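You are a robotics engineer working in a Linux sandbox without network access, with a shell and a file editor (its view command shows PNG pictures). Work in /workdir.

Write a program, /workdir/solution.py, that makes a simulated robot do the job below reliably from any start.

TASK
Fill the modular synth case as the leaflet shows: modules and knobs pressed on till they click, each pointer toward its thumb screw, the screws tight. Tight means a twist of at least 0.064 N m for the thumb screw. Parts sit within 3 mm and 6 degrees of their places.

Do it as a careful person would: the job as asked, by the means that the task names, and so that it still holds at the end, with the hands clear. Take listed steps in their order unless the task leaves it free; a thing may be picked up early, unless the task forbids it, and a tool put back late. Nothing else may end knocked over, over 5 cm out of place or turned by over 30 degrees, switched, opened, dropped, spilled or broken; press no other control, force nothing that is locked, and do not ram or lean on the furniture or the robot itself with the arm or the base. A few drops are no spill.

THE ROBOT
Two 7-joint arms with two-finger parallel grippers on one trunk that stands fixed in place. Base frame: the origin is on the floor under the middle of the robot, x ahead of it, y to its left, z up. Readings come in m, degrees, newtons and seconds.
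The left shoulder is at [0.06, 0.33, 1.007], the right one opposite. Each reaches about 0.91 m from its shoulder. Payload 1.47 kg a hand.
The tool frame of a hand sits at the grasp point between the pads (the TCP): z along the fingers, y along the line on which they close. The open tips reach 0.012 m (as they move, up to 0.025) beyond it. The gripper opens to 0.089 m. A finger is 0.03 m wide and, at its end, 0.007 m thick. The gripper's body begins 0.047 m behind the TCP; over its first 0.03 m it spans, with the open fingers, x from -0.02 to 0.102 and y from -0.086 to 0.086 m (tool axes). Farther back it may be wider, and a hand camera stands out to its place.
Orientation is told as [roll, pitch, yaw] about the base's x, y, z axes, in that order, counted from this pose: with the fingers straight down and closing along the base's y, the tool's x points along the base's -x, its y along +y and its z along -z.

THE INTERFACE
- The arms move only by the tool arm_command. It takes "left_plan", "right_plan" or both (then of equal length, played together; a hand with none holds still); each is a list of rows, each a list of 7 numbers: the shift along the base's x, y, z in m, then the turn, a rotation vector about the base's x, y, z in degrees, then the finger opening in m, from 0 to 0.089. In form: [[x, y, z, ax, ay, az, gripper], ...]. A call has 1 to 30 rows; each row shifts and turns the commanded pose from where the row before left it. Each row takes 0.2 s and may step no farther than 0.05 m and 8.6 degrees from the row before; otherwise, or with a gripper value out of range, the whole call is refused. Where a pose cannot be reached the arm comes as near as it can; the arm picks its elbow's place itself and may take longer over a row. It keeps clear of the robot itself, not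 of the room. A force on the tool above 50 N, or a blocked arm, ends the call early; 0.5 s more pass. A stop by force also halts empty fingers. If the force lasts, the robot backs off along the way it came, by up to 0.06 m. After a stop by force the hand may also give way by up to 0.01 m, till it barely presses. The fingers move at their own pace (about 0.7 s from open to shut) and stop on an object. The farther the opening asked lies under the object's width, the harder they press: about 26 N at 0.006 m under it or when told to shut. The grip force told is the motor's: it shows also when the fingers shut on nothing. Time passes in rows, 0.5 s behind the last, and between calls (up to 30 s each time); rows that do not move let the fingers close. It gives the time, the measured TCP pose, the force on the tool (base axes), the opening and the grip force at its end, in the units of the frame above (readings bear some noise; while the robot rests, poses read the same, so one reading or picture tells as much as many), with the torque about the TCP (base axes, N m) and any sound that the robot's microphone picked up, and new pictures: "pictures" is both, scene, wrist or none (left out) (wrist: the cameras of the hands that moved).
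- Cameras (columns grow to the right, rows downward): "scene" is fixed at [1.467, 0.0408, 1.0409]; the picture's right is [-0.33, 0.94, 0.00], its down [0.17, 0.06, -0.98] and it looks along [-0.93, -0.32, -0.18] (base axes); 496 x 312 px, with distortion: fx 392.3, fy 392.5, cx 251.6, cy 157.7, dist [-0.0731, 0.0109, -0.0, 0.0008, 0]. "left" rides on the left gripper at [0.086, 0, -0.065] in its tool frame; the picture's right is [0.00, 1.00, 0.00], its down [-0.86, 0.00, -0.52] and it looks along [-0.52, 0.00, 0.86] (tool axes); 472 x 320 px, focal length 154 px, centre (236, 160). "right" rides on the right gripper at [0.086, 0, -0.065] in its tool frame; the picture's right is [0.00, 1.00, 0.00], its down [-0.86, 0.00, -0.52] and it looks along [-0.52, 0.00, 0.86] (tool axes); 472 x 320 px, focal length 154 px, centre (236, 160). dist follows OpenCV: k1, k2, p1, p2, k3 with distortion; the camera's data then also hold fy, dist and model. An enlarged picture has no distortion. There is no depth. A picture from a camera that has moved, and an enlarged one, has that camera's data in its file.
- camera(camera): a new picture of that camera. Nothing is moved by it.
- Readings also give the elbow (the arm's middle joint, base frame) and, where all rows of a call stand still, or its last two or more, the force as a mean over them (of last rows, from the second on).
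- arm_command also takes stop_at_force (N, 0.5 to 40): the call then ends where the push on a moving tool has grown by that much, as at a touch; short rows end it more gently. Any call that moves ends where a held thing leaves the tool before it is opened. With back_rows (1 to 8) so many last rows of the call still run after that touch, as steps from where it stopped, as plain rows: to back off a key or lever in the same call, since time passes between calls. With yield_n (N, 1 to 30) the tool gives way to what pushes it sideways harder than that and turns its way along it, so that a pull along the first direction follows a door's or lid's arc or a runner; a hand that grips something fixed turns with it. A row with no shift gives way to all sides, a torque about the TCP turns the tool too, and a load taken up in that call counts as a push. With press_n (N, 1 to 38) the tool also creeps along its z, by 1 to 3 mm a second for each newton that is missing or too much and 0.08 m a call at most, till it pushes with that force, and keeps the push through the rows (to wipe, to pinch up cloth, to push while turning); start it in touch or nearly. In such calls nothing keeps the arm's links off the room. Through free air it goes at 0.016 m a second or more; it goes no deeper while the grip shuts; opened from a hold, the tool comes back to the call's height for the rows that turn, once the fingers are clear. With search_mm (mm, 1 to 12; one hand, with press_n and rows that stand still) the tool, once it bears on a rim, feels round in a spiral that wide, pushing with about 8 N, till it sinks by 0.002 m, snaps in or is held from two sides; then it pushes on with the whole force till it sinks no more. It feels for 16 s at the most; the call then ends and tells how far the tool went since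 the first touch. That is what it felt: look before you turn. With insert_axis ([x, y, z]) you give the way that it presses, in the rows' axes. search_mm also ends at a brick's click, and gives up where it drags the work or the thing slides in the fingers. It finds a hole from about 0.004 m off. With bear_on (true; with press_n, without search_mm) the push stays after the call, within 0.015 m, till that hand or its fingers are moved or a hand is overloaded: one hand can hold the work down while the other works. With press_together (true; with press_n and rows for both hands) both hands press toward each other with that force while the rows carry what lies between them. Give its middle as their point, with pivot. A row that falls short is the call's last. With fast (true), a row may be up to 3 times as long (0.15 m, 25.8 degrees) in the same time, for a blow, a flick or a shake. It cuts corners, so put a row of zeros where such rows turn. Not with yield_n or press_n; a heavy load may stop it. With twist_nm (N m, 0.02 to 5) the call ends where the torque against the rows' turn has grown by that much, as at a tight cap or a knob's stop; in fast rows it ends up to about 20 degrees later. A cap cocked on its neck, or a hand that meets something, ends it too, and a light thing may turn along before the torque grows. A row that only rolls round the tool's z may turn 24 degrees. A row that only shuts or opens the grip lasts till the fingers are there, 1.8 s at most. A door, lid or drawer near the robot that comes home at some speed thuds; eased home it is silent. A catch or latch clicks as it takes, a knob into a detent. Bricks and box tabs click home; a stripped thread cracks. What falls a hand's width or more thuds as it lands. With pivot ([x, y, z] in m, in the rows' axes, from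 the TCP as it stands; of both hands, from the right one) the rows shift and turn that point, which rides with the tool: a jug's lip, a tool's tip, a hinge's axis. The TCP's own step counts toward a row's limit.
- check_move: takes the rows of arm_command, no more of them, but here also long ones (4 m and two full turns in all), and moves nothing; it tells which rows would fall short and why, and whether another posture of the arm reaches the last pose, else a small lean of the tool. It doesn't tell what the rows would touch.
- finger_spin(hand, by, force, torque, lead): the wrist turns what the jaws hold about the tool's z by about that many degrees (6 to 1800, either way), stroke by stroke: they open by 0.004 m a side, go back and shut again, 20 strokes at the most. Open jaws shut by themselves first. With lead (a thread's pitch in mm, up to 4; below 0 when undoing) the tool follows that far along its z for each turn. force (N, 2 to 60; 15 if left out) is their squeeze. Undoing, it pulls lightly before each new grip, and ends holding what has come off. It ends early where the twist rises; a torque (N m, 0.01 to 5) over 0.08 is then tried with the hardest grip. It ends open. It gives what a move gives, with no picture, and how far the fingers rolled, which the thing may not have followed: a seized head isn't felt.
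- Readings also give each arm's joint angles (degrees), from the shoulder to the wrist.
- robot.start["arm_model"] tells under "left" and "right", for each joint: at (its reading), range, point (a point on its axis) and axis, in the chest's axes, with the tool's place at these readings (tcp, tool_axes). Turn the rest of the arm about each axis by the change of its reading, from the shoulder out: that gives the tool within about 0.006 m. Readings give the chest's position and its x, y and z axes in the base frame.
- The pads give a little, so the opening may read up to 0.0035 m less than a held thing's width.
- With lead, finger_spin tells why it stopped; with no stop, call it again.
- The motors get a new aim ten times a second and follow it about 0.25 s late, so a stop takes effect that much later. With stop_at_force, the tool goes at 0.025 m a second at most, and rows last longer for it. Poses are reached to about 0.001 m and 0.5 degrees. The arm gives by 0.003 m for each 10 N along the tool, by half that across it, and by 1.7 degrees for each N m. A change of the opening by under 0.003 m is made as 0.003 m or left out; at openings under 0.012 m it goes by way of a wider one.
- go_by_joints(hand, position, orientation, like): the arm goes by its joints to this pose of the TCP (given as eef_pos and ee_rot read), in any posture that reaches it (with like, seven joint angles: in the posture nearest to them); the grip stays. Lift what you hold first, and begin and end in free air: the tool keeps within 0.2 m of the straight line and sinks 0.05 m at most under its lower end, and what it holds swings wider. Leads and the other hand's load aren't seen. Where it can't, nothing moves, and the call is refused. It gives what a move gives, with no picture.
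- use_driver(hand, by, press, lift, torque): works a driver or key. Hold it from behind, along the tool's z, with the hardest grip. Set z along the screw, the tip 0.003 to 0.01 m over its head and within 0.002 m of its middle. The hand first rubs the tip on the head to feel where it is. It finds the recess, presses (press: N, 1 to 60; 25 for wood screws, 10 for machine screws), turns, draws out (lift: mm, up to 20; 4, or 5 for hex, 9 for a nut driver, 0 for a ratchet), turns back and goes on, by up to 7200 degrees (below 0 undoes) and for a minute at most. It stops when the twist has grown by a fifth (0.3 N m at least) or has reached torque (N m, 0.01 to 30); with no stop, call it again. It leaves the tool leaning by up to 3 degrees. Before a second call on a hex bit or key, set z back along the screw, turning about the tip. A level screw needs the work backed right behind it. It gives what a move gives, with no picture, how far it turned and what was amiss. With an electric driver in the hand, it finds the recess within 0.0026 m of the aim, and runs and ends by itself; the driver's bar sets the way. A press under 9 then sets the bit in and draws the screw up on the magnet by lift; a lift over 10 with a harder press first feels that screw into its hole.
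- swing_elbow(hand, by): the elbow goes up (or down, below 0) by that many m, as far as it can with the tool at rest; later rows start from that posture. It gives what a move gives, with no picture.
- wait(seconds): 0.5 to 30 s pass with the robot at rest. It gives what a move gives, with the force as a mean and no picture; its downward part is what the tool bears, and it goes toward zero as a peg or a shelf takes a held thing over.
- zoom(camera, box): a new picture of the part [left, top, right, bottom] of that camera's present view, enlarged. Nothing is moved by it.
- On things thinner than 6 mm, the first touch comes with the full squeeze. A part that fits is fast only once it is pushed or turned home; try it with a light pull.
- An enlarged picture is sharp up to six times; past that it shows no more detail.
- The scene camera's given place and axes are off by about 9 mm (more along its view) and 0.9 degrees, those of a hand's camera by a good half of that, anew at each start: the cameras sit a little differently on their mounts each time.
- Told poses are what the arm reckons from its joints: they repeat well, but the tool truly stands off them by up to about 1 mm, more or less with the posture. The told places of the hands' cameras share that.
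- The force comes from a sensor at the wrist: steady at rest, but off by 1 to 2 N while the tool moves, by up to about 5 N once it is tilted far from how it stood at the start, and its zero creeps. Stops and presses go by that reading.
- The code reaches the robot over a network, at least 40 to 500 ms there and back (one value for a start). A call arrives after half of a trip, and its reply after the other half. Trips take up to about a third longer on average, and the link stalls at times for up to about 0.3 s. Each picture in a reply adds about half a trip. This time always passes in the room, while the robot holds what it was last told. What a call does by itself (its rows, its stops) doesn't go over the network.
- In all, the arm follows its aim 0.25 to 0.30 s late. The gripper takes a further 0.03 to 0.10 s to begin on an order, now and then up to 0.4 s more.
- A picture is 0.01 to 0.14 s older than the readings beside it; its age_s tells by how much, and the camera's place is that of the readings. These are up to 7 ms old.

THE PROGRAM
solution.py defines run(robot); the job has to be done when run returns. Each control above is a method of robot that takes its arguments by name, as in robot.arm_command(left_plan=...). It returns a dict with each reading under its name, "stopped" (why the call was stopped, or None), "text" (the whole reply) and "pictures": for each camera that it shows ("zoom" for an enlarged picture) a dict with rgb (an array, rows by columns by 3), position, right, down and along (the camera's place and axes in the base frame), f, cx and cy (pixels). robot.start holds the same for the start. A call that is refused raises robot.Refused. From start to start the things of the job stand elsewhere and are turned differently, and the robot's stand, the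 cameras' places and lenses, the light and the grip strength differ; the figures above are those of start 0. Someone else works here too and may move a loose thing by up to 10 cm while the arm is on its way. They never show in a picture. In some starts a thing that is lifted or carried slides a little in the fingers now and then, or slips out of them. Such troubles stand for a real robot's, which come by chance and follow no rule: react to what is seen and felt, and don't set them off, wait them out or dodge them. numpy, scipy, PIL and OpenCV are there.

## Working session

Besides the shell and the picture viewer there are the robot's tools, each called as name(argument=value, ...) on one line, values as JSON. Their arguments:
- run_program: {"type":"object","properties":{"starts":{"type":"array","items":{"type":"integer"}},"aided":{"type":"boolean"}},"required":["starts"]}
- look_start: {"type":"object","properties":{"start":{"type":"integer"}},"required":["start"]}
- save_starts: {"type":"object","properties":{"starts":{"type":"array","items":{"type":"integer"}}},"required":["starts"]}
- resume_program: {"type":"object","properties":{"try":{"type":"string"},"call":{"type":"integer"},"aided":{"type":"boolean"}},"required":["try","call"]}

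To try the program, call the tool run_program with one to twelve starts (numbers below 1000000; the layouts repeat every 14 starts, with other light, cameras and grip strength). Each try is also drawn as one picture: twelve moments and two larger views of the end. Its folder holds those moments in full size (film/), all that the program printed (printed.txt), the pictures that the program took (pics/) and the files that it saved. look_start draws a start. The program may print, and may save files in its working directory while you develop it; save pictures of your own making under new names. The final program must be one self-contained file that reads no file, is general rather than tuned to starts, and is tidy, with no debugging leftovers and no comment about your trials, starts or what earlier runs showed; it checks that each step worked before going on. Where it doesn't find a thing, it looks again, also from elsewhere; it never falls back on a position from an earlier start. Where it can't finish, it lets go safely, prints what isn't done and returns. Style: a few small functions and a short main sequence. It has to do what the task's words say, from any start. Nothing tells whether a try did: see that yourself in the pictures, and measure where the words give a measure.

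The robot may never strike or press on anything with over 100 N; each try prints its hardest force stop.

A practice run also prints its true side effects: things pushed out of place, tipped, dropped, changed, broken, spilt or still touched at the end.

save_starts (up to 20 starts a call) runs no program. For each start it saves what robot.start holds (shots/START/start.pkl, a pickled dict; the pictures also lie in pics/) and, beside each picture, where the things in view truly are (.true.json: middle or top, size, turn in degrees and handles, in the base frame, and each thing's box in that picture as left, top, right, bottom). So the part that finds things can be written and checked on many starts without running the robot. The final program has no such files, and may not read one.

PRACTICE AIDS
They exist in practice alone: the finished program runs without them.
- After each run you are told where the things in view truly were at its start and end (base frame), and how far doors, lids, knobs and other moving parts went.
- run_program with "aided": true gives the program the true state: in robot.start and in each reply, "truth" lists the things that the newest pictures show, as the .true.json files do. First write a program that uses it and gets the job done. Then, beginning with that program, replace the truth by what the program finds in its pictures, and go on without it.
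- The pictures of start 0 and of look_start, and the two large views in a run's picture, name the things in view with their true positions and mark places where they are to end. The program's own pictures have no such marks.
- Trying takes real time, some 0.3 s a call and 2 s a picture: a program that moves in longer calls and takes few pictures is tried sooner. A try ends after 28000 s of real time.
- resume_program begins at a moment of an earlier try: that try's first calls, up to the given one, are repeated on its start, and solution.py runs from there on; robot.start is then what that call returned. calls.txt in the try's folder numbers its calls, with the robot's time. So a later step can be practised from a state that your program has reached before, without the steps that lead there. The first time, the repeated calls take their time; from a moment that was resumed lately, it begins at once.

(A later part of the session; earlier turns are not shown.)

```bash
cd /workdir && cat src/50_skills.py src/60_main.py
```

```text
# ---------------------------------------------------------------- handling

def lower(arm, goal, force=3):
    """Goes gently to a pose, and gives how far short of it a touch stopped the hand."""
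    stopped = arm.follow(goal, pace=5, rest=2, stop_at_force=force)['stopped']
    if stopped and arm.held and arm.opening < 5:
        raise Trouble(f'the {arm.held} slipped out')
    return norm(gap(arm.tool, goal)[:3]) if stopped else 0


def press(arm, force):
    arm.follow(shift(z=-45) @ arm.tool, pace=4, stop_at_force=force)


def take(arm, name, grasp):
    """Takes hold of a thing, after a last look at it from just above."""
    tool, width, _ = (column[grasp] for column in grasps(name))
    across = (arm.places[name] @ tool)[:3, 1]
    above = shift(*35 * (Z - across[2] * across)) @ arm.places[name] @ tool
    arm.travel(above)
    arm.grip(width + GAPE)
    arm.settle(above)
    refit(arm, name, arm.view(put(arm.places[name], SHAPES[name].middle), SHAPES[name].radius + 10))
    feel = 2.5 * (name in SCREWS and name not in arm.bases)
    if lower(arm, shift(z=-feel) @ arm.places[name] @ tool) > 2.5 + feel:
        raise Trouble(f'the hand met something on its way to the {name}')
    arm.grip(0)
    if abs(arm.opening - width) > 2.2:
        raise Trouble(f'the fingers did not get the {name}')
    arm.held, arm.grasp, arm.width = name, tool, width


def let_go(arm):
    """Eases the arm, opens the fingers a little and rises."""
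    arm.follow(rest=3, yield_n=2)
    arm.held = None
    arm.grip(min(arm.opening + GAPE, WIDEST))
    arm.follow(shift(z=25) @ arm.tool, pace=10)


def release(arm, base):
    """Leaves the held thing where it is, resting on the base."""
    arm.note(arm.held, arm.tool @ inv(arm.grasp))
    if base != 'table':
        arm.bases[arm.held] = base
    let_go(arm)


def hover(arm, base, seat):
    """Brings the held thing over its seat, looks at both, and gives the tool's pose for having it in the seat."""
    above = shift(z=48 if arm.held in BAYS else 24)
    arm.travel(arm.places[base] @ seat @ arm.grasp, skim=True)
    check_hold(arm)
    arm.settle(above @ arm.places[base] @ seat @ arm.grasp)
    if base != 'table':
        refit(arm, base, arm.view(put(arm.places[base], SHAPES[base].middle), SHAPES[base].radius))
        check_hold(arm)
    goal = arm.places[base] @ seat @ arm.grasp
    arm.settle(above @ goal)
    return goal


def set_down(arm, goal):
    """Puts the held thing on the table."""
    if lower(arm, shift(z=-4) @ goal) > 12:
        raise Trouble(f'the {arm.held} did not get down on the table')
    release(arm, 'table')


def touch_top(arm, name, tool):
    """Sets the tips of the shut fingers on the top of a thing."""
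    arm.travel(tool)
    arm.grip(0)
    arm.settle(shift(z=12) @ tool)
    if not lower(arm, shift(z=-20) @ tool):
        raise Trouble(f'the fingers missed the {name}')


def tow(arm, name):
    """Draws a thing that no grasp reaches to a better place, with the finger tips on its top."""
    tool, way = plan_tow(arm, name)
    touch_top(arm, name, tool)
    start = shift(z=-3) @ arm.tool
    arm.follow(start, shift(*way) @ start, pace=4, stop_at_force=20)
    arm.note(name, shift(*gap(start, arm.tool)[:2] * (1 if name in BAYS else .6)) @ arm.places[name])
    let_go(arm)


def draw_case(arm, way):
    """Slides the case through some poses by the handle of its middle module, and presses that home again."""
    seat = inv(way[0]) @ arm.places['noise']
    cost = strain(arm, 'noise', way[:1] @ seat, arm.things('noise'))
    cost += strain(arm, 'noise', way[-1:] @ seat, arm.things('case', *arm.riders('case')))
    if np.isinf(cost.min()):
        raise Trouble('no grasp draws the case')
    take(arm, 'noise', cost.argmin())
    arm.move(*way[1:] @ inv(way[0]) @ arm.tool, pace=9, rest=3)
    arm.note('case', arm.tool @ inv(arm.grasp) @ inv(seat))
    arm.follow(rest=3, yield_n=2)
    press(arm, 25)
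    let_go(arm)


def dislodge(arm, name):
    """Makes a thing easier to get at: draws the case away from it, or else tows it."""
    if cramped(arm, name):
        draw_case(arm, plan_slide(arm, lambda cases: case_gaps(arm, cases, name) > 35, np.inf)[0])
    else:
        tow(arm, name)


def deliver(arm, name, goals, usable=True):
    """Takes a thing, setting it down and taking it anew as needed, till it hangs over a goal; gives the tool's pose there."""
    stuck = arm.failures in (3, 5) and name not in arm.bases
    for hopeless in [stuck] + 5 * [False]:
        locate(arm, name)
        carry = not hopeless and plan(arm, name, goals, usable)
        if not carry:
            dislodge(arm, name)
            continue
        grasp, (base, seat), last = carry
        take(arm, name, grasp)
        arm.origin = arm.bases.pop(name, 'table')
        arm.move(shift(z=15) @ arm.tool, pace=5)
        goal = hover(arm, base, seat)
        if last:
            return goal
        set_down(arm, goal)
    raise Trouble(f'the {name} was taken anew too often')


def feel(arm, force):
    """Feels round with the held thing till it sinks into its hole."""
    arm.follow(rest=2, press_n=force, search_mm=3, insert_axis=[0, 0, -1])


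def recover(arm):
    """After a trouble: puts what is still held back where it was taken, or notes where it fell, and gets clear."""
    arm.follow(rest=2)
    name = arm.held
    if name and name not in arm.bases and arm.opening > 5:
        arm.move(shift(z=15) @ arm.tool, pace=5)
        arm.travel(arm.places[name] @ arm.grasp)
        lower(arm, shift(z=-4) @ arm.places[name] @ arm.grasp)
        return release(arm, arm.origin)
    if name and name not in arm.bases:
        fall = np.array([shift(z=-depth) @ arm.tool @ inv(arm.grasp) for depth in range(200)])
        arm.note(name, fall[np.argmax(separation(fall[:, None] @ SHAPES[name].frames, SHAPES[name].halves, arm.things()) < 3)])
    let_go(arm)


# ---------------------------------------------------------------- the steps of the job

def clicked(arm):
    return arm.sounds.rfind('snap') > arm.sounds.rfind('pop')


def plug_in(arm, name):
    """Presses a module into its bay till it clicks."""
    base, seat = SEATS[name]
    locate(arm, 'case')
    goal = deliver(arm, name, [(base, seat)])
    arm.sounds = ''
    on_rim = lower(arm, goal) > 18
    for force in (25, 32, 38):
        if on_rim:
            feel(arm, force)
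        if not clicked(arm):
            press(arm, force)
        on_rim = not clicked(arm)
    if 'snap' in arm.sounds:
        release(arm, base)
    if not clicked(arm):
        raise Trouble(f'the {name} did not click')


def push_on(arm, name):
    """Sets a knob on its shaft and presses on its top till it clicks; pressed by its sides it would slide in the fingers."""
    base, seat = SEATS[name]
    if arm.failures % 2:
        bring_case(arm)
    else:
        locate(arm, 'case')
    goal = deliver(arm, name, [(base, seat)], axial_grasps(name, 25))
    arm.sounds = ''
    if lower(arm, goal) > 4:
        feel(arm, 10)
    if gap(goal, arm.tool)[2] > 5:
        raise Trouble(f'the {name} did not get on its shaft')
    release(arm, base)
    touch_top(arm, name, fingertip_pose(arm, name)[0])
    for force in (18, 26, 34):
        if not clicked(arm):
            press(arm, force)
    let_go(arm)
    if not clicked(arm):
        raise Trouble(f'the {name} did not click')


def sits_well(arm, name):
    """Looks whether a part is in its seat and, unless it is a screw, turned the right way."""
    base, seat = SEATS[name]
    locate(arm, 'case')
    arm.note(name, arm.places[base] @ seat)
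    arm.bases[name] = base
    locate(arm, name)
    return near(arm.places[name], arm.places[base] @ seat, 4, 181 if name in SCREWS else 3.5)


def stand(arm, name):
    """Stands a screw in a free hole of the block, the farthest first, so that it can be taken from above."""
    locate(arm, 'block')
    taken = [put(inv(arm.places['block']) @ arm.places[other], (0, 0, 0))[0] for other in arm.riders('block')]
    holes = [shift(x, 0, 16) for x in (-36, 0, 36) if all(abs(x - other) > 18 for other in taken)]
    holes.sort(key=lambda hole: -norm((arm.places['block'] @ hole)[:3, 3] - arm.linkage.shoulder))
    hole = holes[arm.failures // 2 % len(holes)]
    goal = deliver(arm, name, [('block', hole @ shift(z=-3) @ turn(Z, a) @ turn(Y, 5) @ shift(z=4)) for a in range(0, 360, 15)])
    if lower(arm, goal) > 3 and lower(arm, goal) > 5:
        raise Trouble(f'the {name} did not get into the block')
    release(arm, 'block')
    arm.note(name, arm.places['block'] @ hole)


def bring_case(arm):
    """Draws the case to where the upright hand reaches all screw holes, after clearing its way."""
    for _ in range(8):
        locate(arm, 'case')
        if holes_handy(arm, arm.places['case'][None], SPIN_REACH)[0]:
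            return
        way, blockers = plan_slide(arm, lambda cases: holes_handy(arm, cases, SPIN_REACH - 14), 150)
        for name in blockers:
            set_down(arm, deliver(arm, name, stages(arm, name, [(SHAPES['case'], T) for T in way[::-2]])[:12]))
        if not blockers:
            draw_case(arm, way)
    raise Trouble('the case did not come near enough')


def catches(arm):
    """Gives the held screw a first turn, and tries by a light pull whether the thread has taken it."""
    arm.follow(arm.tool @ inv(arm.grasp) @ turn(Z, -50) @ arm.grasp, rest=1)
    before = arm.tool
    arm.follow(shift(z=12) @ before, pace=1.5, stop_at_force=4)
    return gap(before, arm.tool)[2] < 1.5


def fasten(arm, name):
    """Screws a thumb screw into its module till it is tight."""
    base, seat = SEATS[name]
    if arm.bases.get(name) != 'block':
        stand(arm, name)
    bring_case(arm)
    goal = deliver(arm, name, [(base, seat @ turn(Z, a)) for a in range(0, 360, 30)], axial_grasps(name, 1))
    for missed in range(3):
        if lower(arm, goal) > 7 or missed:
            feel(arm, 8)
        if catches(arm):
            break
        arm.settle(shift(z=14) @ goal)
    else:
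        raise Trouble(f'the {name} did not find its thread')
    for _ in range(5):
        stopped = arm.do('finger_spin', hand='right', by=1800, lead=.7, torque=.1)['stopped']
        if 'rose to the torque' in str(stopped):
            arm.asked = arm.opening
            return release(arm, base)
        if arm.opening < 5:
            break
    raise Trouble(f'the {name} did not get tight')
# ---------------------------------------------------------------- the job

def park(arm):
    """Takes the left hand out of the way, and the right one up over the table."""
    step = (np.array([.35, .45, 1.1]) - arm.robot.start['left_eef_pos']) / 16
    arm.do('arm_command', left_plan=[[*step.tolist(), 0, 0, 0, WIDEST / 1000]] * 16)
    arm.follow(pose(overhead(arm, 21, 480, 10)[:3, 3], arm.tool[:3, :3]))


def get_ready(arm):
    """Calibrates the camera, and finds the table and what stands on it."""
    shoulder = arm.linkage.shoulder
    arm.places = {'table': shift(z=shoulder[2] - 80)}
    fingers, views = finger_views(arm), survey(arm)
    calibrate(arm, fingers, views)
    arm.white, arm.grid = white_of(views), level_grid(shoulder + (620, 170, 0), (330, 440), 2.5)
    find_table(arm, views)
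    for _ in range(2):
        arm.places = {'table': arm.places['table']}
        take_stock(arm, views, ['leaflet'])
        arm.places['wall'] = shift(*arm.places['leaflet'][:3, 3]) @ turn(Z, 90 * round(heading(arm.places['leaflet'][:, 0]) / 90))
        arm.places['fence'] = arm.places['wall'] @ rests('leaflet')[0]
        take_stock(arm, views, LOOSE)
        arm.grid[..., 2] = arm.places['table'][2, 3] = arm.places['case'][2, 3] + calibrate(arm, fingers, views, ('case', 'block'))
    for name in (*KNOBS, *SCREWS):
        with suppress(Trouble):
            locate(arm, name)
    arm.bench = ConvexHull(np.vstack([put(arm.places[name], SHAPES[name].corners) for name in LOOSE])[:, :2]).equations


def insist(arm, step, *arguments):
    """Does a step, and does it anew after a trouble."""
    for arm.failures in range(7):
        try:
            if arm.failures:
                recover(arm)
            return step(arm, *arguments)
        except Trouble as trouble:
            last = trouble
    raise last


def mount(arm, name):
    """Puts a part in its seat, unless it is fast there already, and checks it."""
    if name not in arm.fast:
        (plug_in if name in BAYS else fasten if name in SCREWS else push_on)(arm, name)
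        arm.fast.add(name)
    if not sits_well(arm, name):
        arm.fast.remove(name)
        raise Trouble(f'the {name} does not sit well')


def try_each(arm, step, names):
    """Does a step with each thing; gives those for which it failed, as the others may have been in their way."""
    left = []
    for name in names:
        try:
            insist(arm, step, name)
        except Trouble:
            insist(arm, recover)
            left.append(name)
    return left


def withdraw(arm):
    """Puts down what is still held and takes the hand up, clear of everything."""
    with suppress(Trouble):
        recover(arm)
    with suppress(Trouble):
        if arm.held:
            lower(arm, shift(z=-arm.cruise()) @ arm.tool)
            let_go(arm)
        arm.travel(overhead(arm, 21, 480, 10))


def run(robot):
    arm = Arm(robot)
    try:
        park(arm)
        insist(arm, get_ready)
        for name in BAYS:
            insist(arm, mount, name)
        try_each(arm, stand, reversed(SCREWS))
        for name in (*try_each(arm, mount, SCREWS), *KNOBS):
            insist(arm, mount, name)
    except Trouble as trouble:
        print(f'Stopped, as {trouble}. Not done:', ', '.join(name for name in SEATS if name not in arm.fast))
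    withdraw(arm)
```

```bash
cd /workdir && cat src/35_hand.py src/40_plan.py
```

```text
class Arm:
    """The right arm: its readings, its plain moves, its camera and what it knows of the things around it."""

    def __init__(self, robot):
        self.robot, self.linkage, self.sounds = robot, Linkage(robot.start), ''
        self.read(robot.start)
        self.lens = lens = robot.start['pictures']['right']
        axes = Rotation.from_matrix(np.transpose([lens['right'], lens['down'], lens['along']])).as_matrix()
        self.mount = inv(self.tool) @ pose(np.multiply(lens['position'], 1000), axes)
        self.asked, self.failures = WIDEST, 0
        self.places, self.bases, self.fast, self.dead_ends = {}, {}, set(), []
        self.held = self.grasp = self.width = self.origin = self.white = self.grid = self.bench = None

    def read(self, reply):
        axes = Rotation.from_euler('xyz', reply['right_ee_rot'], degrees=True).as_matrix() * (-1, 1, -1)
        self.tool = pose(np.multiply(reply['right_eef_pos'], 1000), axes)
        self.opening = reply['right_gripper_width'] * 1000
        self.joints = np.array(reply['right_joint angles'])
        self.sounds += str(reply.get('heard') or '')
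        return reply

    def do(self, control, **arguments):
        try:
            return self.read(getattr(self.robot, control)(**arguments))
        except self.robot.Refused as refusal:
            raise Trouble(f'{control} was refused: {refusal}')

    def follow(self, *path, pace=45, rest=0, **options):
        """Goes straight from pose to pose, and gives the last reply."""
        rows = []
        for A, B in zip((self.tool, *path), path):
            d = gap(A, B)
            n = int(max(norm(d[:3]) / pace, norm(d[3:]) / min(8, pace))) + 1
            rows += [[*d[:3] / n / 1000, *d[3:] / n, self.asked / 1000]] * n
        rows += [[0] * 6 + [self.asked / 1000]] * rest
        for i in range(0, len(rows), 30):
            reply = self.do('arm_command', right_plan=np.array(rows[i:i + 30]).tolist(), **options)
            if reply['stopped']:
                break
        return reply

    def grip(self, opening):
        self.asked = opening
        self.follow(rest=1)

    def view(self, point, radius):
        """A picture that is enlarged to a ball round the point."""
        p = put(inv(self.tool @ self.mount), point)
        size, f = np.array(self.lens['rgb'].shape[1::-1]), self.lens['f']
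        half = size / 2 * np.clip(2 * f * radius * norm(p) / p[2] ** 2 / size[1], 1 / 6, 1)
        middle = np.clip(p[:2] / p[2] * f + (self.lens['cx'], self.lens['cy']), half, size - half)
        picture = self.robot.zoom(camera='right', box=[*(middle - half).tolist(), *(middle + half).tolist()])
        return View(picture['pictures']['zoom'], self.tool @ self.mount, (hand_shape(round(self.opening, 1)), self.tool))

    def things(self, *but):
        return [(SHAPES[name], T) for name, T in self.places.items() if name not in (self.held, *but)]

    def riders(self, name):
        """The things that sit on a thing, and those that sit on them."""
        return [rider for child, base in self.bases.items() if base == name for rider in (child, *self.riders(child))]

    def note(self, name, T):
        """Records the new place of a thing and of its riders."""
        for rider in self.riders(name):
            self.places[rider] = T @ inv(self.places[name]) @ self.places[rider]
        self.places[name] = T

    def outline(self, opening, load):
        """The frames and half sizes of the boxes round the hand and its load, and their corners, in the tool's axes."""
        parts = [(hand_shape(round(opening)), np.eye(4)), (WRIST, np.eye(4)), *([load] if load else [])]
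        return [np.vstack(v) for v in zip(*((T @ shape.frames, shape.halves, put(T, shape.corners)) for shape, T in parts))]

    def load(self):
        return self.held and (SHAPES[self.held], inv(self.grasp))

    def cruise(self):
        """A height above the table that is clear of everything on it."""
        tops = [put(self.places[name], SHAPES[name].corners)[:, 2].max() for name in LOOSE if name in self.places and name != self.held]
        return max([0, *tops - self.places['table'][2, 3] - 60]) + 85

    def raised(self, tools, height=None):
        """The tool poses, lifted till the hand and its load are at a height above the table, or pass over everything."""
        tools = np.array(tools)
        lowest = (tools[:, 2, :3] @ self.outline(self.asked, self.load())[2].T).min(1)
        tools[:, 2, 3] = np.maximum(tools[:, 2, 3], self.places['table'][2, 3] + (height or self.cruise()) - lowest)
        return tools

    def room(self, tools, q, opening, things, load=None):
        """The least gap between the things and the arm, at each tool pose with its posture."""
        frames, halves, _ = self.outline(opening, load)
        reached, joints, axes = self.linkage.forward(q)
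        links = np.tile(np.eye(4), (len(q), 4, 1, 1))
        elbow, wrist = joints[:, 3] - 75 * axes[:, 3], joints[:, 5] + tools[:, :3, 3] - reached[:, :3, 3]
        links[..., :3, 3] = np.stack([elbow, (elbow + wrist) / 2, wrist, wrist - 50 * axes[:, 5] - 20 * axes[:, 4]], 1)
        frames = np.concatenate([tools[:, None] @ frames, links], 1)
        return separation(frames, np.vstack([halves, np.full((4, 3), 52)]), things)

    def rate(self, tools, opening, things):
        """The room at each tool pose, far below zero where it or the way down to it is out of reach, and the postures."""
        room = np.full(len(tools), -99.)
        if not len(tools):
            return room, np.zeros((0, 7))
        high = self.raised(tools)
        high[:, 2, 3] = np.maximum(high[:, 2, 3], tools[:, 2, 3] + 90)
        q, good = self.linkage.solve(tools)
        if good.any():
            above, reached = self.linkage.solve(high[good], q[good])
            gaps = np.minimum(self.room(tools[good], q[good], opening, things), self.room(high[good], above, opening, things))
            room[good] = np.where(reached, gaps, -99)
        return room, q

    def move(self, *path, **options):
        stopped = self.follow(*path, **options)['stopped']
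        if stopped:
            raise Trouble(f'a move was {stopped}')

    def settle(self, goal):
        """Goes the last short way to a pose, slowly and exactly."""
        if norm(gap(self.tool, goal)[3:]) > 6 and self.rate(goal[None], self.opening, self.things(*LOOSE))[0] < 0:
            raise Trouble('there is no room to turn the hand')
        for _ in range(3):
            self.move(goal, pace=8, rest=2, stop_at_force=10)
            if near(self.tool, goal, .7, .5):
                return
        if not near(self.tool, goal, 2.5, 1.5):
            raise Trouble('the hand did not get to its place')

    def skimming(self, path, q):
        """The path at the least heights that leave room, so that a load cannot fall far."""
        levels = np.array([self.raised(shift(z=-999) @ path, height) for height in np.linspace(self.cruise(), 25, 7)])
        roomy = [self.room(level, q, self.opening, self.things(), self.load()) > 15 for level in levels[1:]]
        return levels[-maximum_filter1d(-np.cumprod(roomy, 0).sum(0), 3), range(len(path))]

    def route(self, goal):
        """Tool poses and postures along the short way of the joints to the goal, or round by the middle, high enough to be free."""
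        (end,), _ = self.linkage.solve(self.raised([goal]))
        for detour in np.outer((0, .4, .8, 1.2), np.r_[MIDDLE_POSTURE - (self.joints + end)[:6] / 2, 0]):
            steps = max(max(abs(end - self.joints) + 3 * abs(detour)) / 7, norm(gap(self.tool, goal)[:2]) / (18 if self.held else 40))
            t = np.linspace(0, 1, int(steps) + 3)[:, None]
            q = self.joints + t * (end - self.joints) + 4 * t * (1 - t) * detour
            path = self.raised([self.tool, *self.linkage.forward(q[1:-1])[0], goal])
            room = self.room(path, q, self.opening, self.things(), self.load())
            if room.min() > min(12, room[0] - 2, room[-1] - 2):
                return path, q
        raise Trouble('there is no free way')

    def untwist(self, tool, posture):
        """Sets the posture right where the arm has strayed from it far, or toward the wall, on its way to the tool pose."""
        (posture,), _ = self.linkage.solve(tool[None], posture)
        room, planned = self.room(np.array([tool, tool]), np.array([self.joints, posture]), self.opening, self.things(*LOOSE))
        if abs(self.joints - posture).max() > 20 or room < min(planned - 6, 45):
            angles = Rotation.from_matrix(tool[:3, :3] * (-1, 1, -1)).as_euler('xyz', degrees=True)
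            with suppress(Trouble):
                self.do('go_by_joints', hand='right', position=(tool[:3, 3] / 1000).tolist(), orientation=angles.tolist(), like=posture.tolist())

    def travel(self, goal, skim=False):
        """Rises and goes, leg by leg, till the tool is at or over the goal."""
        path, q = self.route(goal)
        if skim:
            path = self.skimming(path, q)
        if not near(self.tool, path[0], 3, 1):
            self.move(path[0], pace=20 if self.held else 45)
        for leg in np.array_split(range(1, len(path)), 1 + abs(np.diff(q, axis=0)).max(1).sum() // 22):
            self.move(*path[leg], rest=2)
            self.untwist(path[leg[-1]], q[leg[-1]])
        if not near(self.tool, path[-1], 5, 3):
            raise Trouble('the hand did not get to its place')


# ---------------------------------------------------------------- choosing grasps

def faces(name):
    """Where the pads may take a thing: how firmly, a frame with y across them, half sizes along its x and z, and the width."""
    handle, ends = shift(0, -20, 42), turn(X, 90) @ turn(Y, -90)
    if name in BAYS:
        half = SHAPES[name].halves[0, 0]
        return [(1, handle, 13, 10, 12), (1, handle @ turn(Z, 90), 6, 10, 26), (1, shift(0, 12, 16) @ turn(X, 90), 17, 20, 32),
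                *((.5, shift(0, y, 12) @ turn(Z, 90), 13, 12, round(2 * half)) for y in (-28, 28)),
                *((.3, shift(x, 0, 16) @ turn(X, 90), 8, 14, 32) for x in (half - 8, 8 - half) if name != 'noise')]
    if name in KNOBS:
        return [(1, shift(z=8.5), 1, 8.5, 20), (.6, shift(z=8.5) @ ends, 5, 5, 17)]
    return [(1, shift(z=6.5), 1, 5.5, 16), (.3, shift(z=2.5) @ ends, 2, 2, 21)]


def face_grasps(name, face, half_x, half_z, width, step):
    """For each slant of the fingers, the grasps that cover most of a face and keep off the thing and what it rests on."""
    spots = np.array(list(product(np.linspace(-half_x, half_x, 9), [0], np.linspace(-half_z, half_z, 12), [1])))
    hand, tip, floors = hand_shape(width + GAPE), finger_tip(width), np.array([np.eye(4), *rests(name, True)])[:, 2]
    offsets = np.array([shift(x, 0, z - tip) for x, z in product(range(-20, 21), range(-4, 19))])
    ends = np.c_[hand.corners, np.ones(len(hand.corners))][hand.corners[:, 2] > 10]
    for slant in range(-180, 1 if half_x == 1 else 180, step):
        tools = face @ turn(Y, slant) @ DOWN @ offsets
        x, _, z, _ = (inv(tools) @ face @ spots.T).transpose(1, 0, 2)
        cover = ((abs(x) < 13.5) & (z < tip - 2)).mean(1)
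        cover *= separation(tools[:, None] @ hand.frames[:6], hand.halves[:6], [(SHAPES[name], np.eye(4))]) > 2.5
        worth = cover - .002 * np.hypot(x.mean(1), z.mean(1) - tip + 9)
        heights = (floors @ tools @ ends.T).min(2).T
        clear = np.vstack([heights > 2.4, heights > (0 if name in SCREWS else 2.4)])
        sides = [True, x.mean(1) > 10, x.mean(1) < -10][:3 if name not in BAYS and slant % 90 == 0 else 1]
        for k in {np.argmax(worth * a * b * side) for a in clear for b in clear for side in sides}:
            if cover[k] > .3:
                yield tools[k], cover[k] / (1 + (x[k].mean() / 14) ** 2)


@cache
def grasps(name):
    """The tool's poses in the frame of a thing, with the width and the firmness of each; a round face is taken from all sides."""
    found = [(turn(Z, spin) @ tool @ turn(Z, flip), width, firmness * cover)
             for firmness, face, half_x, half_z, width in faces(name)
             for tool, cover in face_grasps(name, face, half_x, half_z, width, 5 if name in BAYS and firmness == 1 else 10)
             for spin in range(0, 360 if half_x == 1 else 1, 15 if name in KNOBS else 30) for flip in (0, 180)]
    return [np.array(column) for column in zip(*found)]


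def strain(arm, name, places, things, usable=True):
    """How awkward each grasp is with the thing at each of the places; infinite where it cannot be used."""
    tools, widths, firmness = grasps(name)
    places = np.array(places)
    cant, rise = (places[:, 2] @ tools[..., k].T for k in (1, 2))
    tilt = np.degrees(np.arccos(-rise.clip(-1, 1)))
    usable = usable & (tilt < (62 if name in KNOBS else 86)) & (abs(cant) < (.7 if name in BAYS else .2))
    cost = np.full(tilt.shape, np.inf)
    for width in set(widths):
        tried = place, grasp = np.nonzero(usable & (widths == width))
        distinct, index = np.unique((places[place] @ tools[grasp]).round(4), axis=0, return_inverse=True)
        room, q = (v[index] for v in arm.rate(distinct, width + GAPE, things))
        cramp = (abs(q[:, [2, 4, 6]] / (100, 100, 150)) ** 2).sum(1) + (40 / q[:, 3]) ** 4 + np.exp(-abs(q[:, 5]) / 12)
        cost[tried] = np.where(room > 1.2, 3 / room.clip(1, 12) + cramp, np.inf)
    return cost + (tilt / 45) ** 2 + 1 / firmness + arm.failures * np.random.default_rng(arm.failures).random(cost.shape)


def astray(arm, points):
    """How far the points lie outside the area that the things took up at first, where the table may end."""
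    return (points[:, :2] @ arm.bench[:, :2].T + arm.bench[:, 2]).max(1)


def free_spot(arm, name, shunned=()):
    """The roomiest place on the table that is handy to the arm."""
    grid = level_grid(arm.grid.mean((0, 1)), (330, 440), 15).reshape(-1, 3)
    grid = grid[astray(arm, grid) < -.6 * SHAPES[name].radius]
    frames = np.array([[shift(*point + 8 * Z)] for point in grid])
    room = separation(frames, np.ones((1, 3)), [*arm.things(name, 'table'), *shunned])
    distance = norm((grid - arm.linkage.shoulder)[:, :2], axis=1)
    return shift(*grid[np.argmax(np.minimum(room - SHAPES[name].radius, 60) - .3 * abs(distance - 540))])


def stages(arm, name, shunned=()):
    """Where a thing may be put down to take it anew, in its usual way first: (what it rests on, its pose on that)."""
    spot = inv(arm.places['table']) @ free_spot(arm, name, shunned)
    ways = rests(name) if name in BAYS and arm.places[name][2, 2] > -.5 else rests(name, True)
    return [('table', spot @ turn(Z, yaw) @ way) for way in ways for yaw in range(0, 360, 30)]


def plan(arm, name, goals, usable=True):
    """The grasp and the seat for the next carry toward a goal, which takes a usable grasp, and whether that seat is a goal."""
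    def costs(seats, usable=True):
        return strain(arm, name, [arm.places[base] @ T for base, T in seats], arm.things(name), usable)

    taking = strain(arm, name, [arm.places[name]], arm.things(name))[0]
    seats, onward, staging = goals, costs(goals, usable & np.isfinite(taking)), None
    for _ in range(4 * np.isfinite(taking).any()):
        seat, grasp = np.unravel_index(np.argmin(taking + onward), onward.shape)
        if np.isfinite(taking[grasp] + onward[seat, grasp]):
            return grasp, seats[seat], seats is goals
        if staging is None:
            seats, onward = stages(arm, name), costs(goals, usable)
            staging = costs(seats)
        onward = staging + (staging + onward.min(0)).min(1, keepdims=True)
        if np.isinf(onward).all():
            raise Trouble(f'the place for the {name} is out of reach')


def fingertip_pose(arm, name):
    """The pose of the shut hand with its lowest edge on the top of a thing, as near the middle as it reaches, and the posture for it."""
    body = put(arm.places[name] @ SHAPES[name].frames[0], block(*SHAPES[name].halves[0]))
    middle = body.mean(0) + 10 * (name in BAYS) * arm.places[name][:3, 1]
    corner = body[norm((body - arm.linkage.shoulder)[:, :2], axis=1).argmin()]
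    slants = product(range(20, 65, 5), [0]) if name in BAYS else product(range(0, 45, 5), (0, 45, -45, 90))
    tools = np.array([lean(heading(middle - arm.linkage.shoulder), tilt, roll) for tilt, roll in slants])
    for spot in np.linspace(middle, corner, 4 if name in BAYS else 1):
        for tool in tools:
            tips = hand_shape(0).corners @ tool[:3, :3].T
            tool[:3, 3] = np.r_[spot[:2], body[:, 2].max()] - tips[tips[:, 2] < tips[:, 2].min() + .5].mean(0)
        room, q = arm.rate(tools, 0, arm.things(name))
        if room.max() > (2 if name in BAYS else -2):
            best = np.argmax(50 * np.minimum(room, 2) + np.minimum(q[:, 3], 45))
            return tools[best], q[best]
    raise Trouble(f'the {name} is out of reach')


def plan_tow(arm, name):
    """Where the finger tips take a thing, and the shift that draws it, or rolls it, to a roomier and handier place."""
    shape, T, others = SHAPES[name], arm.places[name], arm.things(name, 'table')
    tool, q = fingertip_pose(arm, name)
    ways = np.array([shift(*way) for length in range(10, 160 if name in BAYS else 30, 5) for way in circle(0, 0, 0, length)])
    q, reached = arm.linkage.solve(ways @ shift(z=-3) @ tool, q)
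    room = np.where(reached, arm.room(ways @ shift(z=-3) @ tool, q, 0, others), -99)
    room = np.minimum(room + 3, separation(ways[:, None] @ T @ shape.frames, shape.halves, others))
    squeeze = np.minimum.accumulate(room.reshape(-1, 24).clip(None, 4)).ravel()
    ways = ways[:, :3, 3]
    ends = ways + put(T, shape.middle)
    crowd = hidden((ends[:, None] + circle(0, 0, 0, 24)).reshape(-1, 3), 1e5 * Z, others).reshape(-1, 24).mean(1)
    skid = (name not in BAYS) * abs(ways @ T[:3, 2]) / norm(ways, axis=1)
    distance = norm((ends - arm.linkage.shoulder)[:, :2], axis=1)
    arm.dead_ends.append(put(T, shape.middle))
    novelty = norm(ends[:, None] - arm.dead_ends, axis=2).min(1)
    risk = astray(arm, ends).clip(0) * (distance < 700)
    return tool, ways[np.argmax(10 * squeeze - 100 * crowd - 60 * skid ** 2 - .2 * abs(distance - 540) + .2 * novelty - risk)]


def axial_grasps(name, most):
    """Which grasps slant from the axis of a round thing by no more than that, and have it as near the pads' middle as may be."""
    things = inv(grasps(name)[0])
    slant = np.degrees(np.arccos(-things[:, 2, 2].clip(-1, 1)))
    return (slant < most) & (abs((things @ (0, 0, 8, 1))[:, 0]) < 1.5 + slant / 2)


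def holes_handy(arm, cases, reach):
    """Whether the upright hand can turn all screws with the case at each of the poses."""
    holes = cases[:, None] @ np.array([shift(x, SCREW_Y, 40) for x in BAYS.values()])
    clear = separation(holes, np.ones((3, 3)), [(SHAPES['leaflet'], arm.places['leaflet'])]) > 45
    return clear & (norm(holes[..., :2, 3] - arm.linkage.shoulder[:2], axis=2).max(1) < reach)


def case_gaps(arm, cases, name):
    return separation(cases[:, None] @ shift(z=22), np.array([[119, 69, 22]]), [(SHAPES[name], arm.places[name])])


def cramped(arm, name):
    """Whether a small thing lies on the table right beside the case."""
    low = put(arm.places[name], SHAPES[name].middle)[2] < arm.places['table'][2, 3] + 15
    return name in (*SCREWS, *KNOBS) and low and case_gaps(arm, arm.places['case'][None], name)[0] < 12


def plan_slide(arm, suits, toll):
    """The poses along the easiest slide of the case to a place that suits, and the small things in its way, each at a toll."""
    lengths, rates = np.arange(0, 300, 8), np.array([0, .15, -.15, .3, -.3, .5, -.5])
    ways = np.array([[[shift(*put(turn(Z, a), d * X)) @ arm.places['case'] @ turn(Z, rate * d) for d in lengths]
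                      for rate in rates] for a in range(0, 360, 10)])
    cases, size = ways.reshape(-1, 4, 4), ways.shape[:3]
    cost, swept = np.where(suits(cases).reshape(size), lengths * (1 + 3 * abs(rates[:, None])), np.inf), {}
    for name in set(arm.places) - set(arm.bases) - {'case', 'table', 'wall', 'fence'}:
        gaps = case_gaps(arm, cases, name).reshape(size)
        swept[name] = np.logical_or.accumulate(gaps < np.minimum(12, gaps[..., :1] - .5), 2)
        cost[swept[name]] += toll if SHAPES[name].radius < 30 else np.inf
    a, rate, end = best = np.unravel_index(cost.argmin(), size)
    if np.isinf(cost[best]):
        raise Trouble('there is no room to draw the case')
    return ways[a, rate, :end + 1], [name for name in swept if swept[name][best]]
```

```bash
cd /workdir && cat src/45_look.py src/30_arm.py
```

```text
# ---------------------------------------------------------------- looking

SURVEY = ((21, 480, 10, (-30, 12)), (3, 480, 10, (-30, 12)), (3, 660, 35, (15,)), (21, 660, 35, (15,)), (39, 660, 35, (15,)),
          (39, 480, 10, (-20, 12)))
TOPS = np.array([0, 16, 39.7])
ON_LEVEL, IN_PLACE = (3, 3, .5, .01, .01, 5), (1, 1, .2, .01, .01, 2)
SLIDES = ((0, 0), (3, 0), (6, 0), (0, 7), (0, -7), (4, 12), (4, -12))


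def overhead(arm, azimuth, radius, tilt):
    """A pose of the tool above everything that stands on the table."""
    return shift(*arm.linkage.shoulder) @ turn(Z, azimuth) @ shift(radius, 0, 55) @ lean(0, tilt)


def survey(arm):
    """Pictures of the whole workplace."""
    views = []
    for azimuth, radius, tilt, aims in SURVEY:
        arm.travel(overhead(arm, azimuth, radius, tilt))
        views += [arm.view((arm.tool @ arm.mount)[:3, 3] + put(turn(Z, azimuth), (aim, 0, -100)), 43) for aim in aims]
    return views


def finger_views(arm):
    """Pictures of the open and of the nearly shut fingers."""
    arm.travel(shift(*arm.linkage.shoulder) @ turn(Z, 45) @ shift(700, 0, -40) @ lean(20, 45))
    arm.grip(WIDEST)
    views = [arm.view(put(arm.tool, (0, y, 4)), 19) for y in (-44, 44)]
    arm.grip(20)
    arm.follow(rest=2)
    views.append(arm.view(put(arm.tool, (0, 0, 19)), 21))
    arm.grip(WIDEST)
    return views


def calibrate(arm, fingers, views, names=()):
    """Corrects the camera's place on the hand, by the fingers and by some things in the views; gives how much higher those are."""
    def scene(x):
        things = [(SHAPES[name], arm.places[name] @ twist(np.r_[u, v, x[6], 0, 0, yaw])) for name, (u, v, yaw) in zip(names, x[7:].reshape(-1, 3))]
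        sights = [(view, *view.hand, []) for view in fingers] + [(view, *thing, [view.hand]) for view in views for thing in things]
        return [(view, shape, view.camera @ inv(view.camera @ twist(x[:6])) @ T, others) for view, shape, T, others in sights]

    reaches = (4, 3, 2, 1.5, 1, .6, .4) if names else (12, 8, 8, 4, 4, 2, 2, 1, 1, .5, .5, .3)
    x, share = align(scene, [5, 5, 5, .4, .4, .4] + [3] * (1 + 3 * len(names)), reaches)
    if share < .35:
        raise Trouble('the camera could not be calibrated')
    arm.mount = arm.mount @ twist(x[:6])
    for view in (*fingers, *views):
        view.camera = view.camera @ twist(x[:6])
    return x[6]


def open_cells(arm, name, grid):
    """The cells on which the middle of a thing may rest: within reach, on a wide top, and clear of all but much smaller things."""
    others = [thing for thing in arm.things(name, *arm.riders(name)) if thing[0].radius > .6 * SHAPES[name].radius]
    borne = hidden(grid.reshape(-1, 3) - 4 * Z, 1e5 * Z, [thing for thing in others if thing[0].radius > 30])
    covered = hidden(grid.reshape(-1, 3) + 3 * Z, 1e5 * Z, others).reshape(grid.shape[:2])
    margin = 1 + 2 * int(6 / norm(grid[0, 1] - grid[0, 0]))
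    covered = cv2.dilate(covered.astype(np.uint8), np.ones((margin, margin))) > 0
    return borne.reshape(covered.shape) & ~covered & (norm((grid - arm.linkage.shoulder)[..., :2], axis=2) < 930)


def pointed(view, T):
    """The pose of a knob, turned about its axis till its pointer lies on the spoke of its top that stands out most."""
    spokes = np.stack([circle(0, 0, 17, radius, 120) for radius in range(3, 9)], 1)
    colours = view.sample(view.pixels(put(T, spokes))).mean(1)
    narrow, wide = (gaussian_filter1d(colours, width, axis=0, mode='wrap') for width in (2, 8))
    return T @ turn(Z, 3 * norm(narrow - wide, axis=1).argmax() - 90)


def best_fit(arm, name, starts, views, spread=ON_LEVEL, axes=np.eye(4)):
    """The pose that fits best, of those reached from the starts, and the share of its edges that agree."""
    riders, fits = arm.riders(name), []
    parts = [(SHAPES[name], np.eye(4)), *((SHAPES[rider], SEATS[rider][1]) for rider in riders if rider in BAYS)]
    reaches = (2, 1.5, 1, .6) if SHAPES[name].radius < 30 else (4, 3, 2, 1.5, 1, 1)[2 * (name in arm.bases):]
    around = arm.things(name, *riders, 'table', 'wall', 'fence') + [(SHAPES[n], arm.tool @ inv(arm.grasp)) for n in {arm.held} - {None, name}]
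    for T in starts:
        others = around + [(SHAPES[n], T @ inv(arm.places[name]) @ arm.places[n]) for n in riders if n not in BAYS]
        fits.append(fit(parts, T, views, others, spread, reaches, axes))
        if name in KNOBS and name != arm.held and T[2, 2] > .6:
            fits.append(fit(parts, pointed(views[0], fits[-1][0]), views, others, spread, reaches, axes))
    fits.append((None, 0))
    return fits[np.argmax([share + .03 * (rank == 0) for rank, (_, share) in enumerate(fits)])]


def sightings(arm, name, chart, ways, most, apart=25, free=True):
    """The best scores and poses of a thing in a chart. The leaflet faces the work; some things look alike from both ends."""
    found = chart.candidates(SHAPES[name], ways, free & open_cells(arm, name, chart.grid), apart)
    if name == 'leaflet':
        found = ((score, T) for score, T in found if put(inv(T), chart.grid.mean((0, 1)))[2] > 0)
    found = list(islice(found, most))
    if name in ('case', 'block'):
        found = [(score, T @ turn(Z, flip)) for score, T in found[:1] for flip in (0, 180)]
    if name == 'block' and name in arm.places:
        found = [(score, T) for score, T in found if T[:3, 0] @ arm.places[name][:3, 0] > 0]
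    if name in KNOBS and name in arm.places:
        found = [(score, T @ shift(z=17) @ DOWN if T[:2, 2] @ arm.places[name][:2, 2] < -.2 else T) for score, T in found]
    return found


def ranked(arm, name, views, found):
    """The poses of the sightings, the likeliest first; a screw is too small for its edges to be told in a survey."""
    worth = [score * (1 if name in SCREWS else best_fit(arm, name, [T], views)[1] ** 2) for score, T in found]
    return [found[k][1] for k in np.argsort(worth)[::-1]]


def take_stock(arm, views, names):
    """Finds things that rest on the table, roughly."""
    chart = Chart(views, arm.grid, arm.white)
    for name in names:
        found = sightings(arm, name, chart, rests(name)[:3 if name in BAYS else 1], 1 if name == 'leaflet' else 10)
        if not found:
            raise Trouble(f'the {name} was not found')
        T = ranked(arm, name, views, found)[0]
        arm.places[name] = best_fit(arm, name, [T], views)[0] if name == 'case' else T


def find_table(arm, views):
    """Finds the table's height, at which the views of the case agree best."""
    def sharpness(z):
        grid = level_grid(np.r_[arm.places['case'][:2, 3], z], (150, 150), 2.5)
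        return Chart(views, grid, arm.white).match(SHAPES['case'], np.eye(4))[0].max()

    arm.grid[..., 2] = arm.places['table'][2, 3] = rough = rough_height(views, arm.grid)
    take_stock(arm, views, ['case'])
    arm.grid[..., 2] = arm.places['table'][2, 3] = max(rough + np.arange(-28, 29, 4), key=sharpness)


def close_view(arm, name, side=0):
    """Goes to where the camera looks down on a thing, from some side, and takes a picture of it, if it can get there."""
    shape = SHAPES[name]
    middle = put(arm.places[name], shape.middle)
    azimuth, back = heading(middle - arm.linkage.shoulder), shift(-40, 0, -110 - shape.radius / 3)
    tools = arm.raised([shift(*middle) @ lean(azimuth + a, tilt, side) @ back for tilt in (15, 0, 30, -15, 45, 60) for a in (0, -45)])
    q, good = arm.linkage.solve(tools)
    good &= arm.room(tools, q, arm.opening, arm.things()) > 15
    if good.any():
        roomy = arm.room(tools, q, arm.opening, arm.things(*LOOSE, 'table')) > 40
        arm.travel(tools[np.argmax(good * (1 + 2 * roomy + (q[:, 3] < 155)))])
        return arm.view(middle, shape.radius + 20)


def refit(arm, name, view):
    """Corrects the recorded place of a thing by a view, which has to show it, or the case that it sits in, there."""
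    T, share = best_fit(arm, name, [arm.places[name]], [view], IN_PLACE)
    if share > .55:
        arm.note(name, T)
    elif arm.bases.get(name) == 'case':
        refit(arm, 'case', view)
    else:
        raise Trouble(f'the {name} is no longer where it was')


def recognise(arm, name, view):
    """The pose near its recorded place at which a close view shows a thing best, and the share of its edges that agree."""
    shape, T = SHAPES[name], arm.places[name]
    if name in arm.bases:
        return best_fit(arm, name, [T], [view], IN_PLACE)
    tops = arm.grid[0, 0, 2] + TOPS
    middle = np.r_[put(T, shape.middle)[:2], tops[np.argmin(abs(tops - put(T, shape.corners)[:, 2].min()))]]
    chart = Chart([view], level_grid(middle, [shape.radius + 25] * 2, 1 if shape.radius < 30 else 2), arm.white)
    found = [s for way in rests(name) for s in sightings(arm, name, chart, [way], 4, shape.radius / 12, norm(chart.grid - middle, axis=2) < 30)]
    return best_fit(arm, name, [*(start for _, start in sorted(found, key=lambda s: -s[0])), T], [view])


def tumbled(arm, name, views):
    """The like for a thing that may lie on others or lean on them, by views from two sides."""
    shape, T = SHAPES[name], arm.places[name]
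    size, starts = shape.radius / 7, [T]
    tilts = [turn(axis, 40) for axis in circle(0, 0, 0, 1, 8)] + [turn(Y, angle) for angle in (140, 180, 220)]
    ways = rests(name) + [resting(shape, tilt) for tilt in tilts]
    for top, view in product(arm.grid[0, 0, 2] + np.arange(0, 40, 13), views):
        chart = Chart([view], level_grid(np.r_[put(T, shape.middle)[:2], top], [shape.radius + 25] * 2, 1 if size < 4 else 3), arm.white)
        found = [sighting for way in ways for sighting in islice(chart.candidates(shape, [way], True, size), 1)]
        starts += [start for _, start in sorted(found, key=lambda sighting: -sighting[0])[:7]]
    spread = (size, size, 10, 20, 20, 10)
    starts = np.array([fit([(shape, np.eye(4))], start, views, [], spread, size * np.array([1.5, 1, 1, .7, .5]))[0] for start in starts])
    bearers = [thing for thing in arm.things(name) if thing[0].radius > 30]
    touching = abs(separation(starts[:, None] @ shape.frames, shape.halves, bearers)) < 7
    return best_fit(arm, name, starts[touching], views, spread)


def inspections(arm, name):
    """The fits of a thing near its recorded place: by a close view from one side, from another, and by both."""
    views = []
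    for view in filter(None, (close_view(arm, name, side) for side in (0, 60))):
        views.append(view)
        yield recognise(arm, name, view)
    if len(views) == 2 and name in (*BAYS, *KNOBS) and name not in arm.bases:
        yield tumbled(arm, name, views)


def confirm(arm, name, guesses, sure, fair=.6):
    """Whether a thing is near one of the guessed poses; has a close look at each till it is sure."""
    best, found = arm.places[name], False
    for guess in guesses:
        arm.note(name, guess)
        for T, share in inspections(arm, name):
            if share > sure:
                arm.note(name, T)
                return True
            if share > fair:
                best, fair, found = T, share, True
    arm.note(name, best)
    return found


def guesses(arm, name):
    """Where a loose thing may be: at its recorded place, else at the likeliest spots on the table and on top of the other things."""
    yield arm.places[name]
    views, found = survey(arm), []
    for top in TOPS[:1 if name in ('case', 'block') else 3]:
        found += sightings(arm, name, Chart(views, arm.grid + top * Z, arm.white), rests(name), 8)
    yield from ranked(arm, name, views, found)[:5]


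def locate(arm, name):
    """Measures the place of a thing, and searches for it where it is not."""
    if name in arm.bases:
        if confirm(arm, name, [arm.places[name]], .55):
            return
        locate(arm, arm.bases[name])
        if confirm(arm, name, [arm.places[name]], .55):
            return
        del arm.bases[name]
    if not confirm(arm, name, guesses(arm, name), .7):
        raise Trouble(f'the {name} was not found')


def check_hold(arm):
    """Measures how the held thing sits in the fingers; it may have sagged or swung between the pads."""
    shape, T = SHAPES[arm.held], arm.tool @ inv(arm.grasp)
    view = arm.view(put(T, shape.middle), shape.radius + 8)
    pads = arm.tool @ shift(z=18)
    starts = [shift(z=-sag) @ pads @ turn(Y, swing) @ inv(pads) @ T for sag, swing in SLIDES]
    spread = (.2, .3, 3, 1, 2, 3) if arm.held in KNOBS else (3, .3, 3, 1.5, 8, 3)
    T, share = best_fit(arm, arm.held, starts, [view], spread, turn(Z, heading(pads[:3, 1]) - 90))
    if share < .5 or abs(arm.opening - arm.width) > 2.2:
        raise Trouble(f'the {arm.held} does not sit well in the fingers')
    arm.grasp = inv(T) @ arm.tool

# ---------------------------------------------------------------- the arm

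class Linkage:
    """Forward and inverse kinematics of the right arm, for many postures at once."""

    def __init__(self, start):
        model = start['arm_model']['right']
        chest = pose(np.multiply(start['chest position'], 1000), np.transpose(start['chest axes']))
        self.at = np.array(model['at'])
        self.points = put(chest, np.multiply(model['point'], 1000))
        self.axes = np.array(model['axis']) @ chest[:3, :3].T
        self.axes /= norm(self.axes, axis=1)[:, None]
        self.tool = chest @ pose(np.multiply(model['tcp'], 1000), np.transpose(model['tool_axes']))
        self.low, self.high = np.clip((np.array(model['range']) + (8, -8)).T, *POSTURE_LIMITS)
        self.shoulder = self.points[0]

    def forward(self, q):
        """The tool's poses, and the joints' places and axes."""
        T, points, axes = np.tile(np.eye(4), (len(q), 1, 1)), [], []
        for point, axis, angle in zip(self.points, self.axes, (q - self.at).T):
            points.append(T[:, :3, :3] @ point + T[:, :3, 3])
            axes.append(T[:, :3, :3] @ axis)
            T[:, :3, :3] = T[:, :3, :3] @ Rotation.from_rotvec(angle[:, None] * axis, degrees=True).as_matrix()
            T[:, :3, 3] = points[-1] - T[:, :3, :3] @ point
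        return T @ self.tool, np.stack(points, 1), np.stack(axes, 1)

    def solve(self, goals, q=None):
        """Postures for the tool poses, near q or else with the elbow up, and whether they reach them."""
        rounds = 30 if q is None else 12
        q = self.guess(goals) if q is None else np.array(np.broadcast_to(q, (len(goals), 7)))
        for left in range(rounds, -1, -1):
            T, points, axes = self.forward(q)
            error = gap(T, goals) * (1, 1, 1, 4, 4, 4)
            if not left:
                return q, norm(error, axis=1) < .5
            J = np.concatenate([np.cross(axes, T[:, None, :3, 3] - points) * np.pi / 180, 4 * axes], 2)
            push = (J @ error[..., None])[..., 0]
            J[((q <= self.low) & (push < 0)) | ((q >= self.high) & (push > 0))] = 0
            relax = -q * (0, 0, .15, 0, .03, 0, 0) * (left > 12)
            rest = error[..., None] - J.transpose(0, 2, 1) @ relax[..., None]
            step = relax + (J @ np.linalg.solve(J.transpose(0, 2, 1) @ J + .03 * np.eye(6), rest))[..., 0]
            q = np.clip(q + step / np.maximum(1, abs(step).max(1, keepdims=True) / 15), self.low, self.high)

    def guess(self, goals):
        """Rough postures, from the place of the wrist."""
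        wrist = goals[:, :3, 3] - 247 * goals[:, :3, 2] - self.shoulder
        azimuth, distance = heading(wrist.T), norm(wrist, axis=1)
        bend = 2 * np.degrees(np.arccos(np.clip((distance + 76 * goals[:, 2, 2]) / 649, .3, .98)))
        q = np.zeros((len(goals), 7))
        q[:, 0], q[:, 3] = azimuth, bend + 23
        q[:, 1] = 80 - np.degrees(np.arcsin(wrist[:, 2] / distance)) - .55 * bend
        q[:, 5] = 180 - q[:, 1] - q[:, 3]
        T, _, axes = self.forward(q)
        forearm, hinge = axes[:, 4], axes[:, 5]
        side, ahead = ((goals[:, :3, 2] * v).sum(1) for v in (hinge, np.cross(hinge, forearm)))
        sign = np.where((ahead < -abs(side) - .05) & (ahead > -.6), -1, 1)
        q[:, 4] = np.degrees(np.arctan2(sign * side, sign * ahead + .2))
        q[:, 5] = sign * np.degrees(np.arccos(np.clip((goals[:, :3, 2] * forearm).sum(1), -1, 1)))
        T, _, axes = self.forward(q)
        q[:, 6] = (gap(T, goals)[:, 3:] * axes[:, 6]).sum(1)
        return np.clip(q, self.low, self.high)
```

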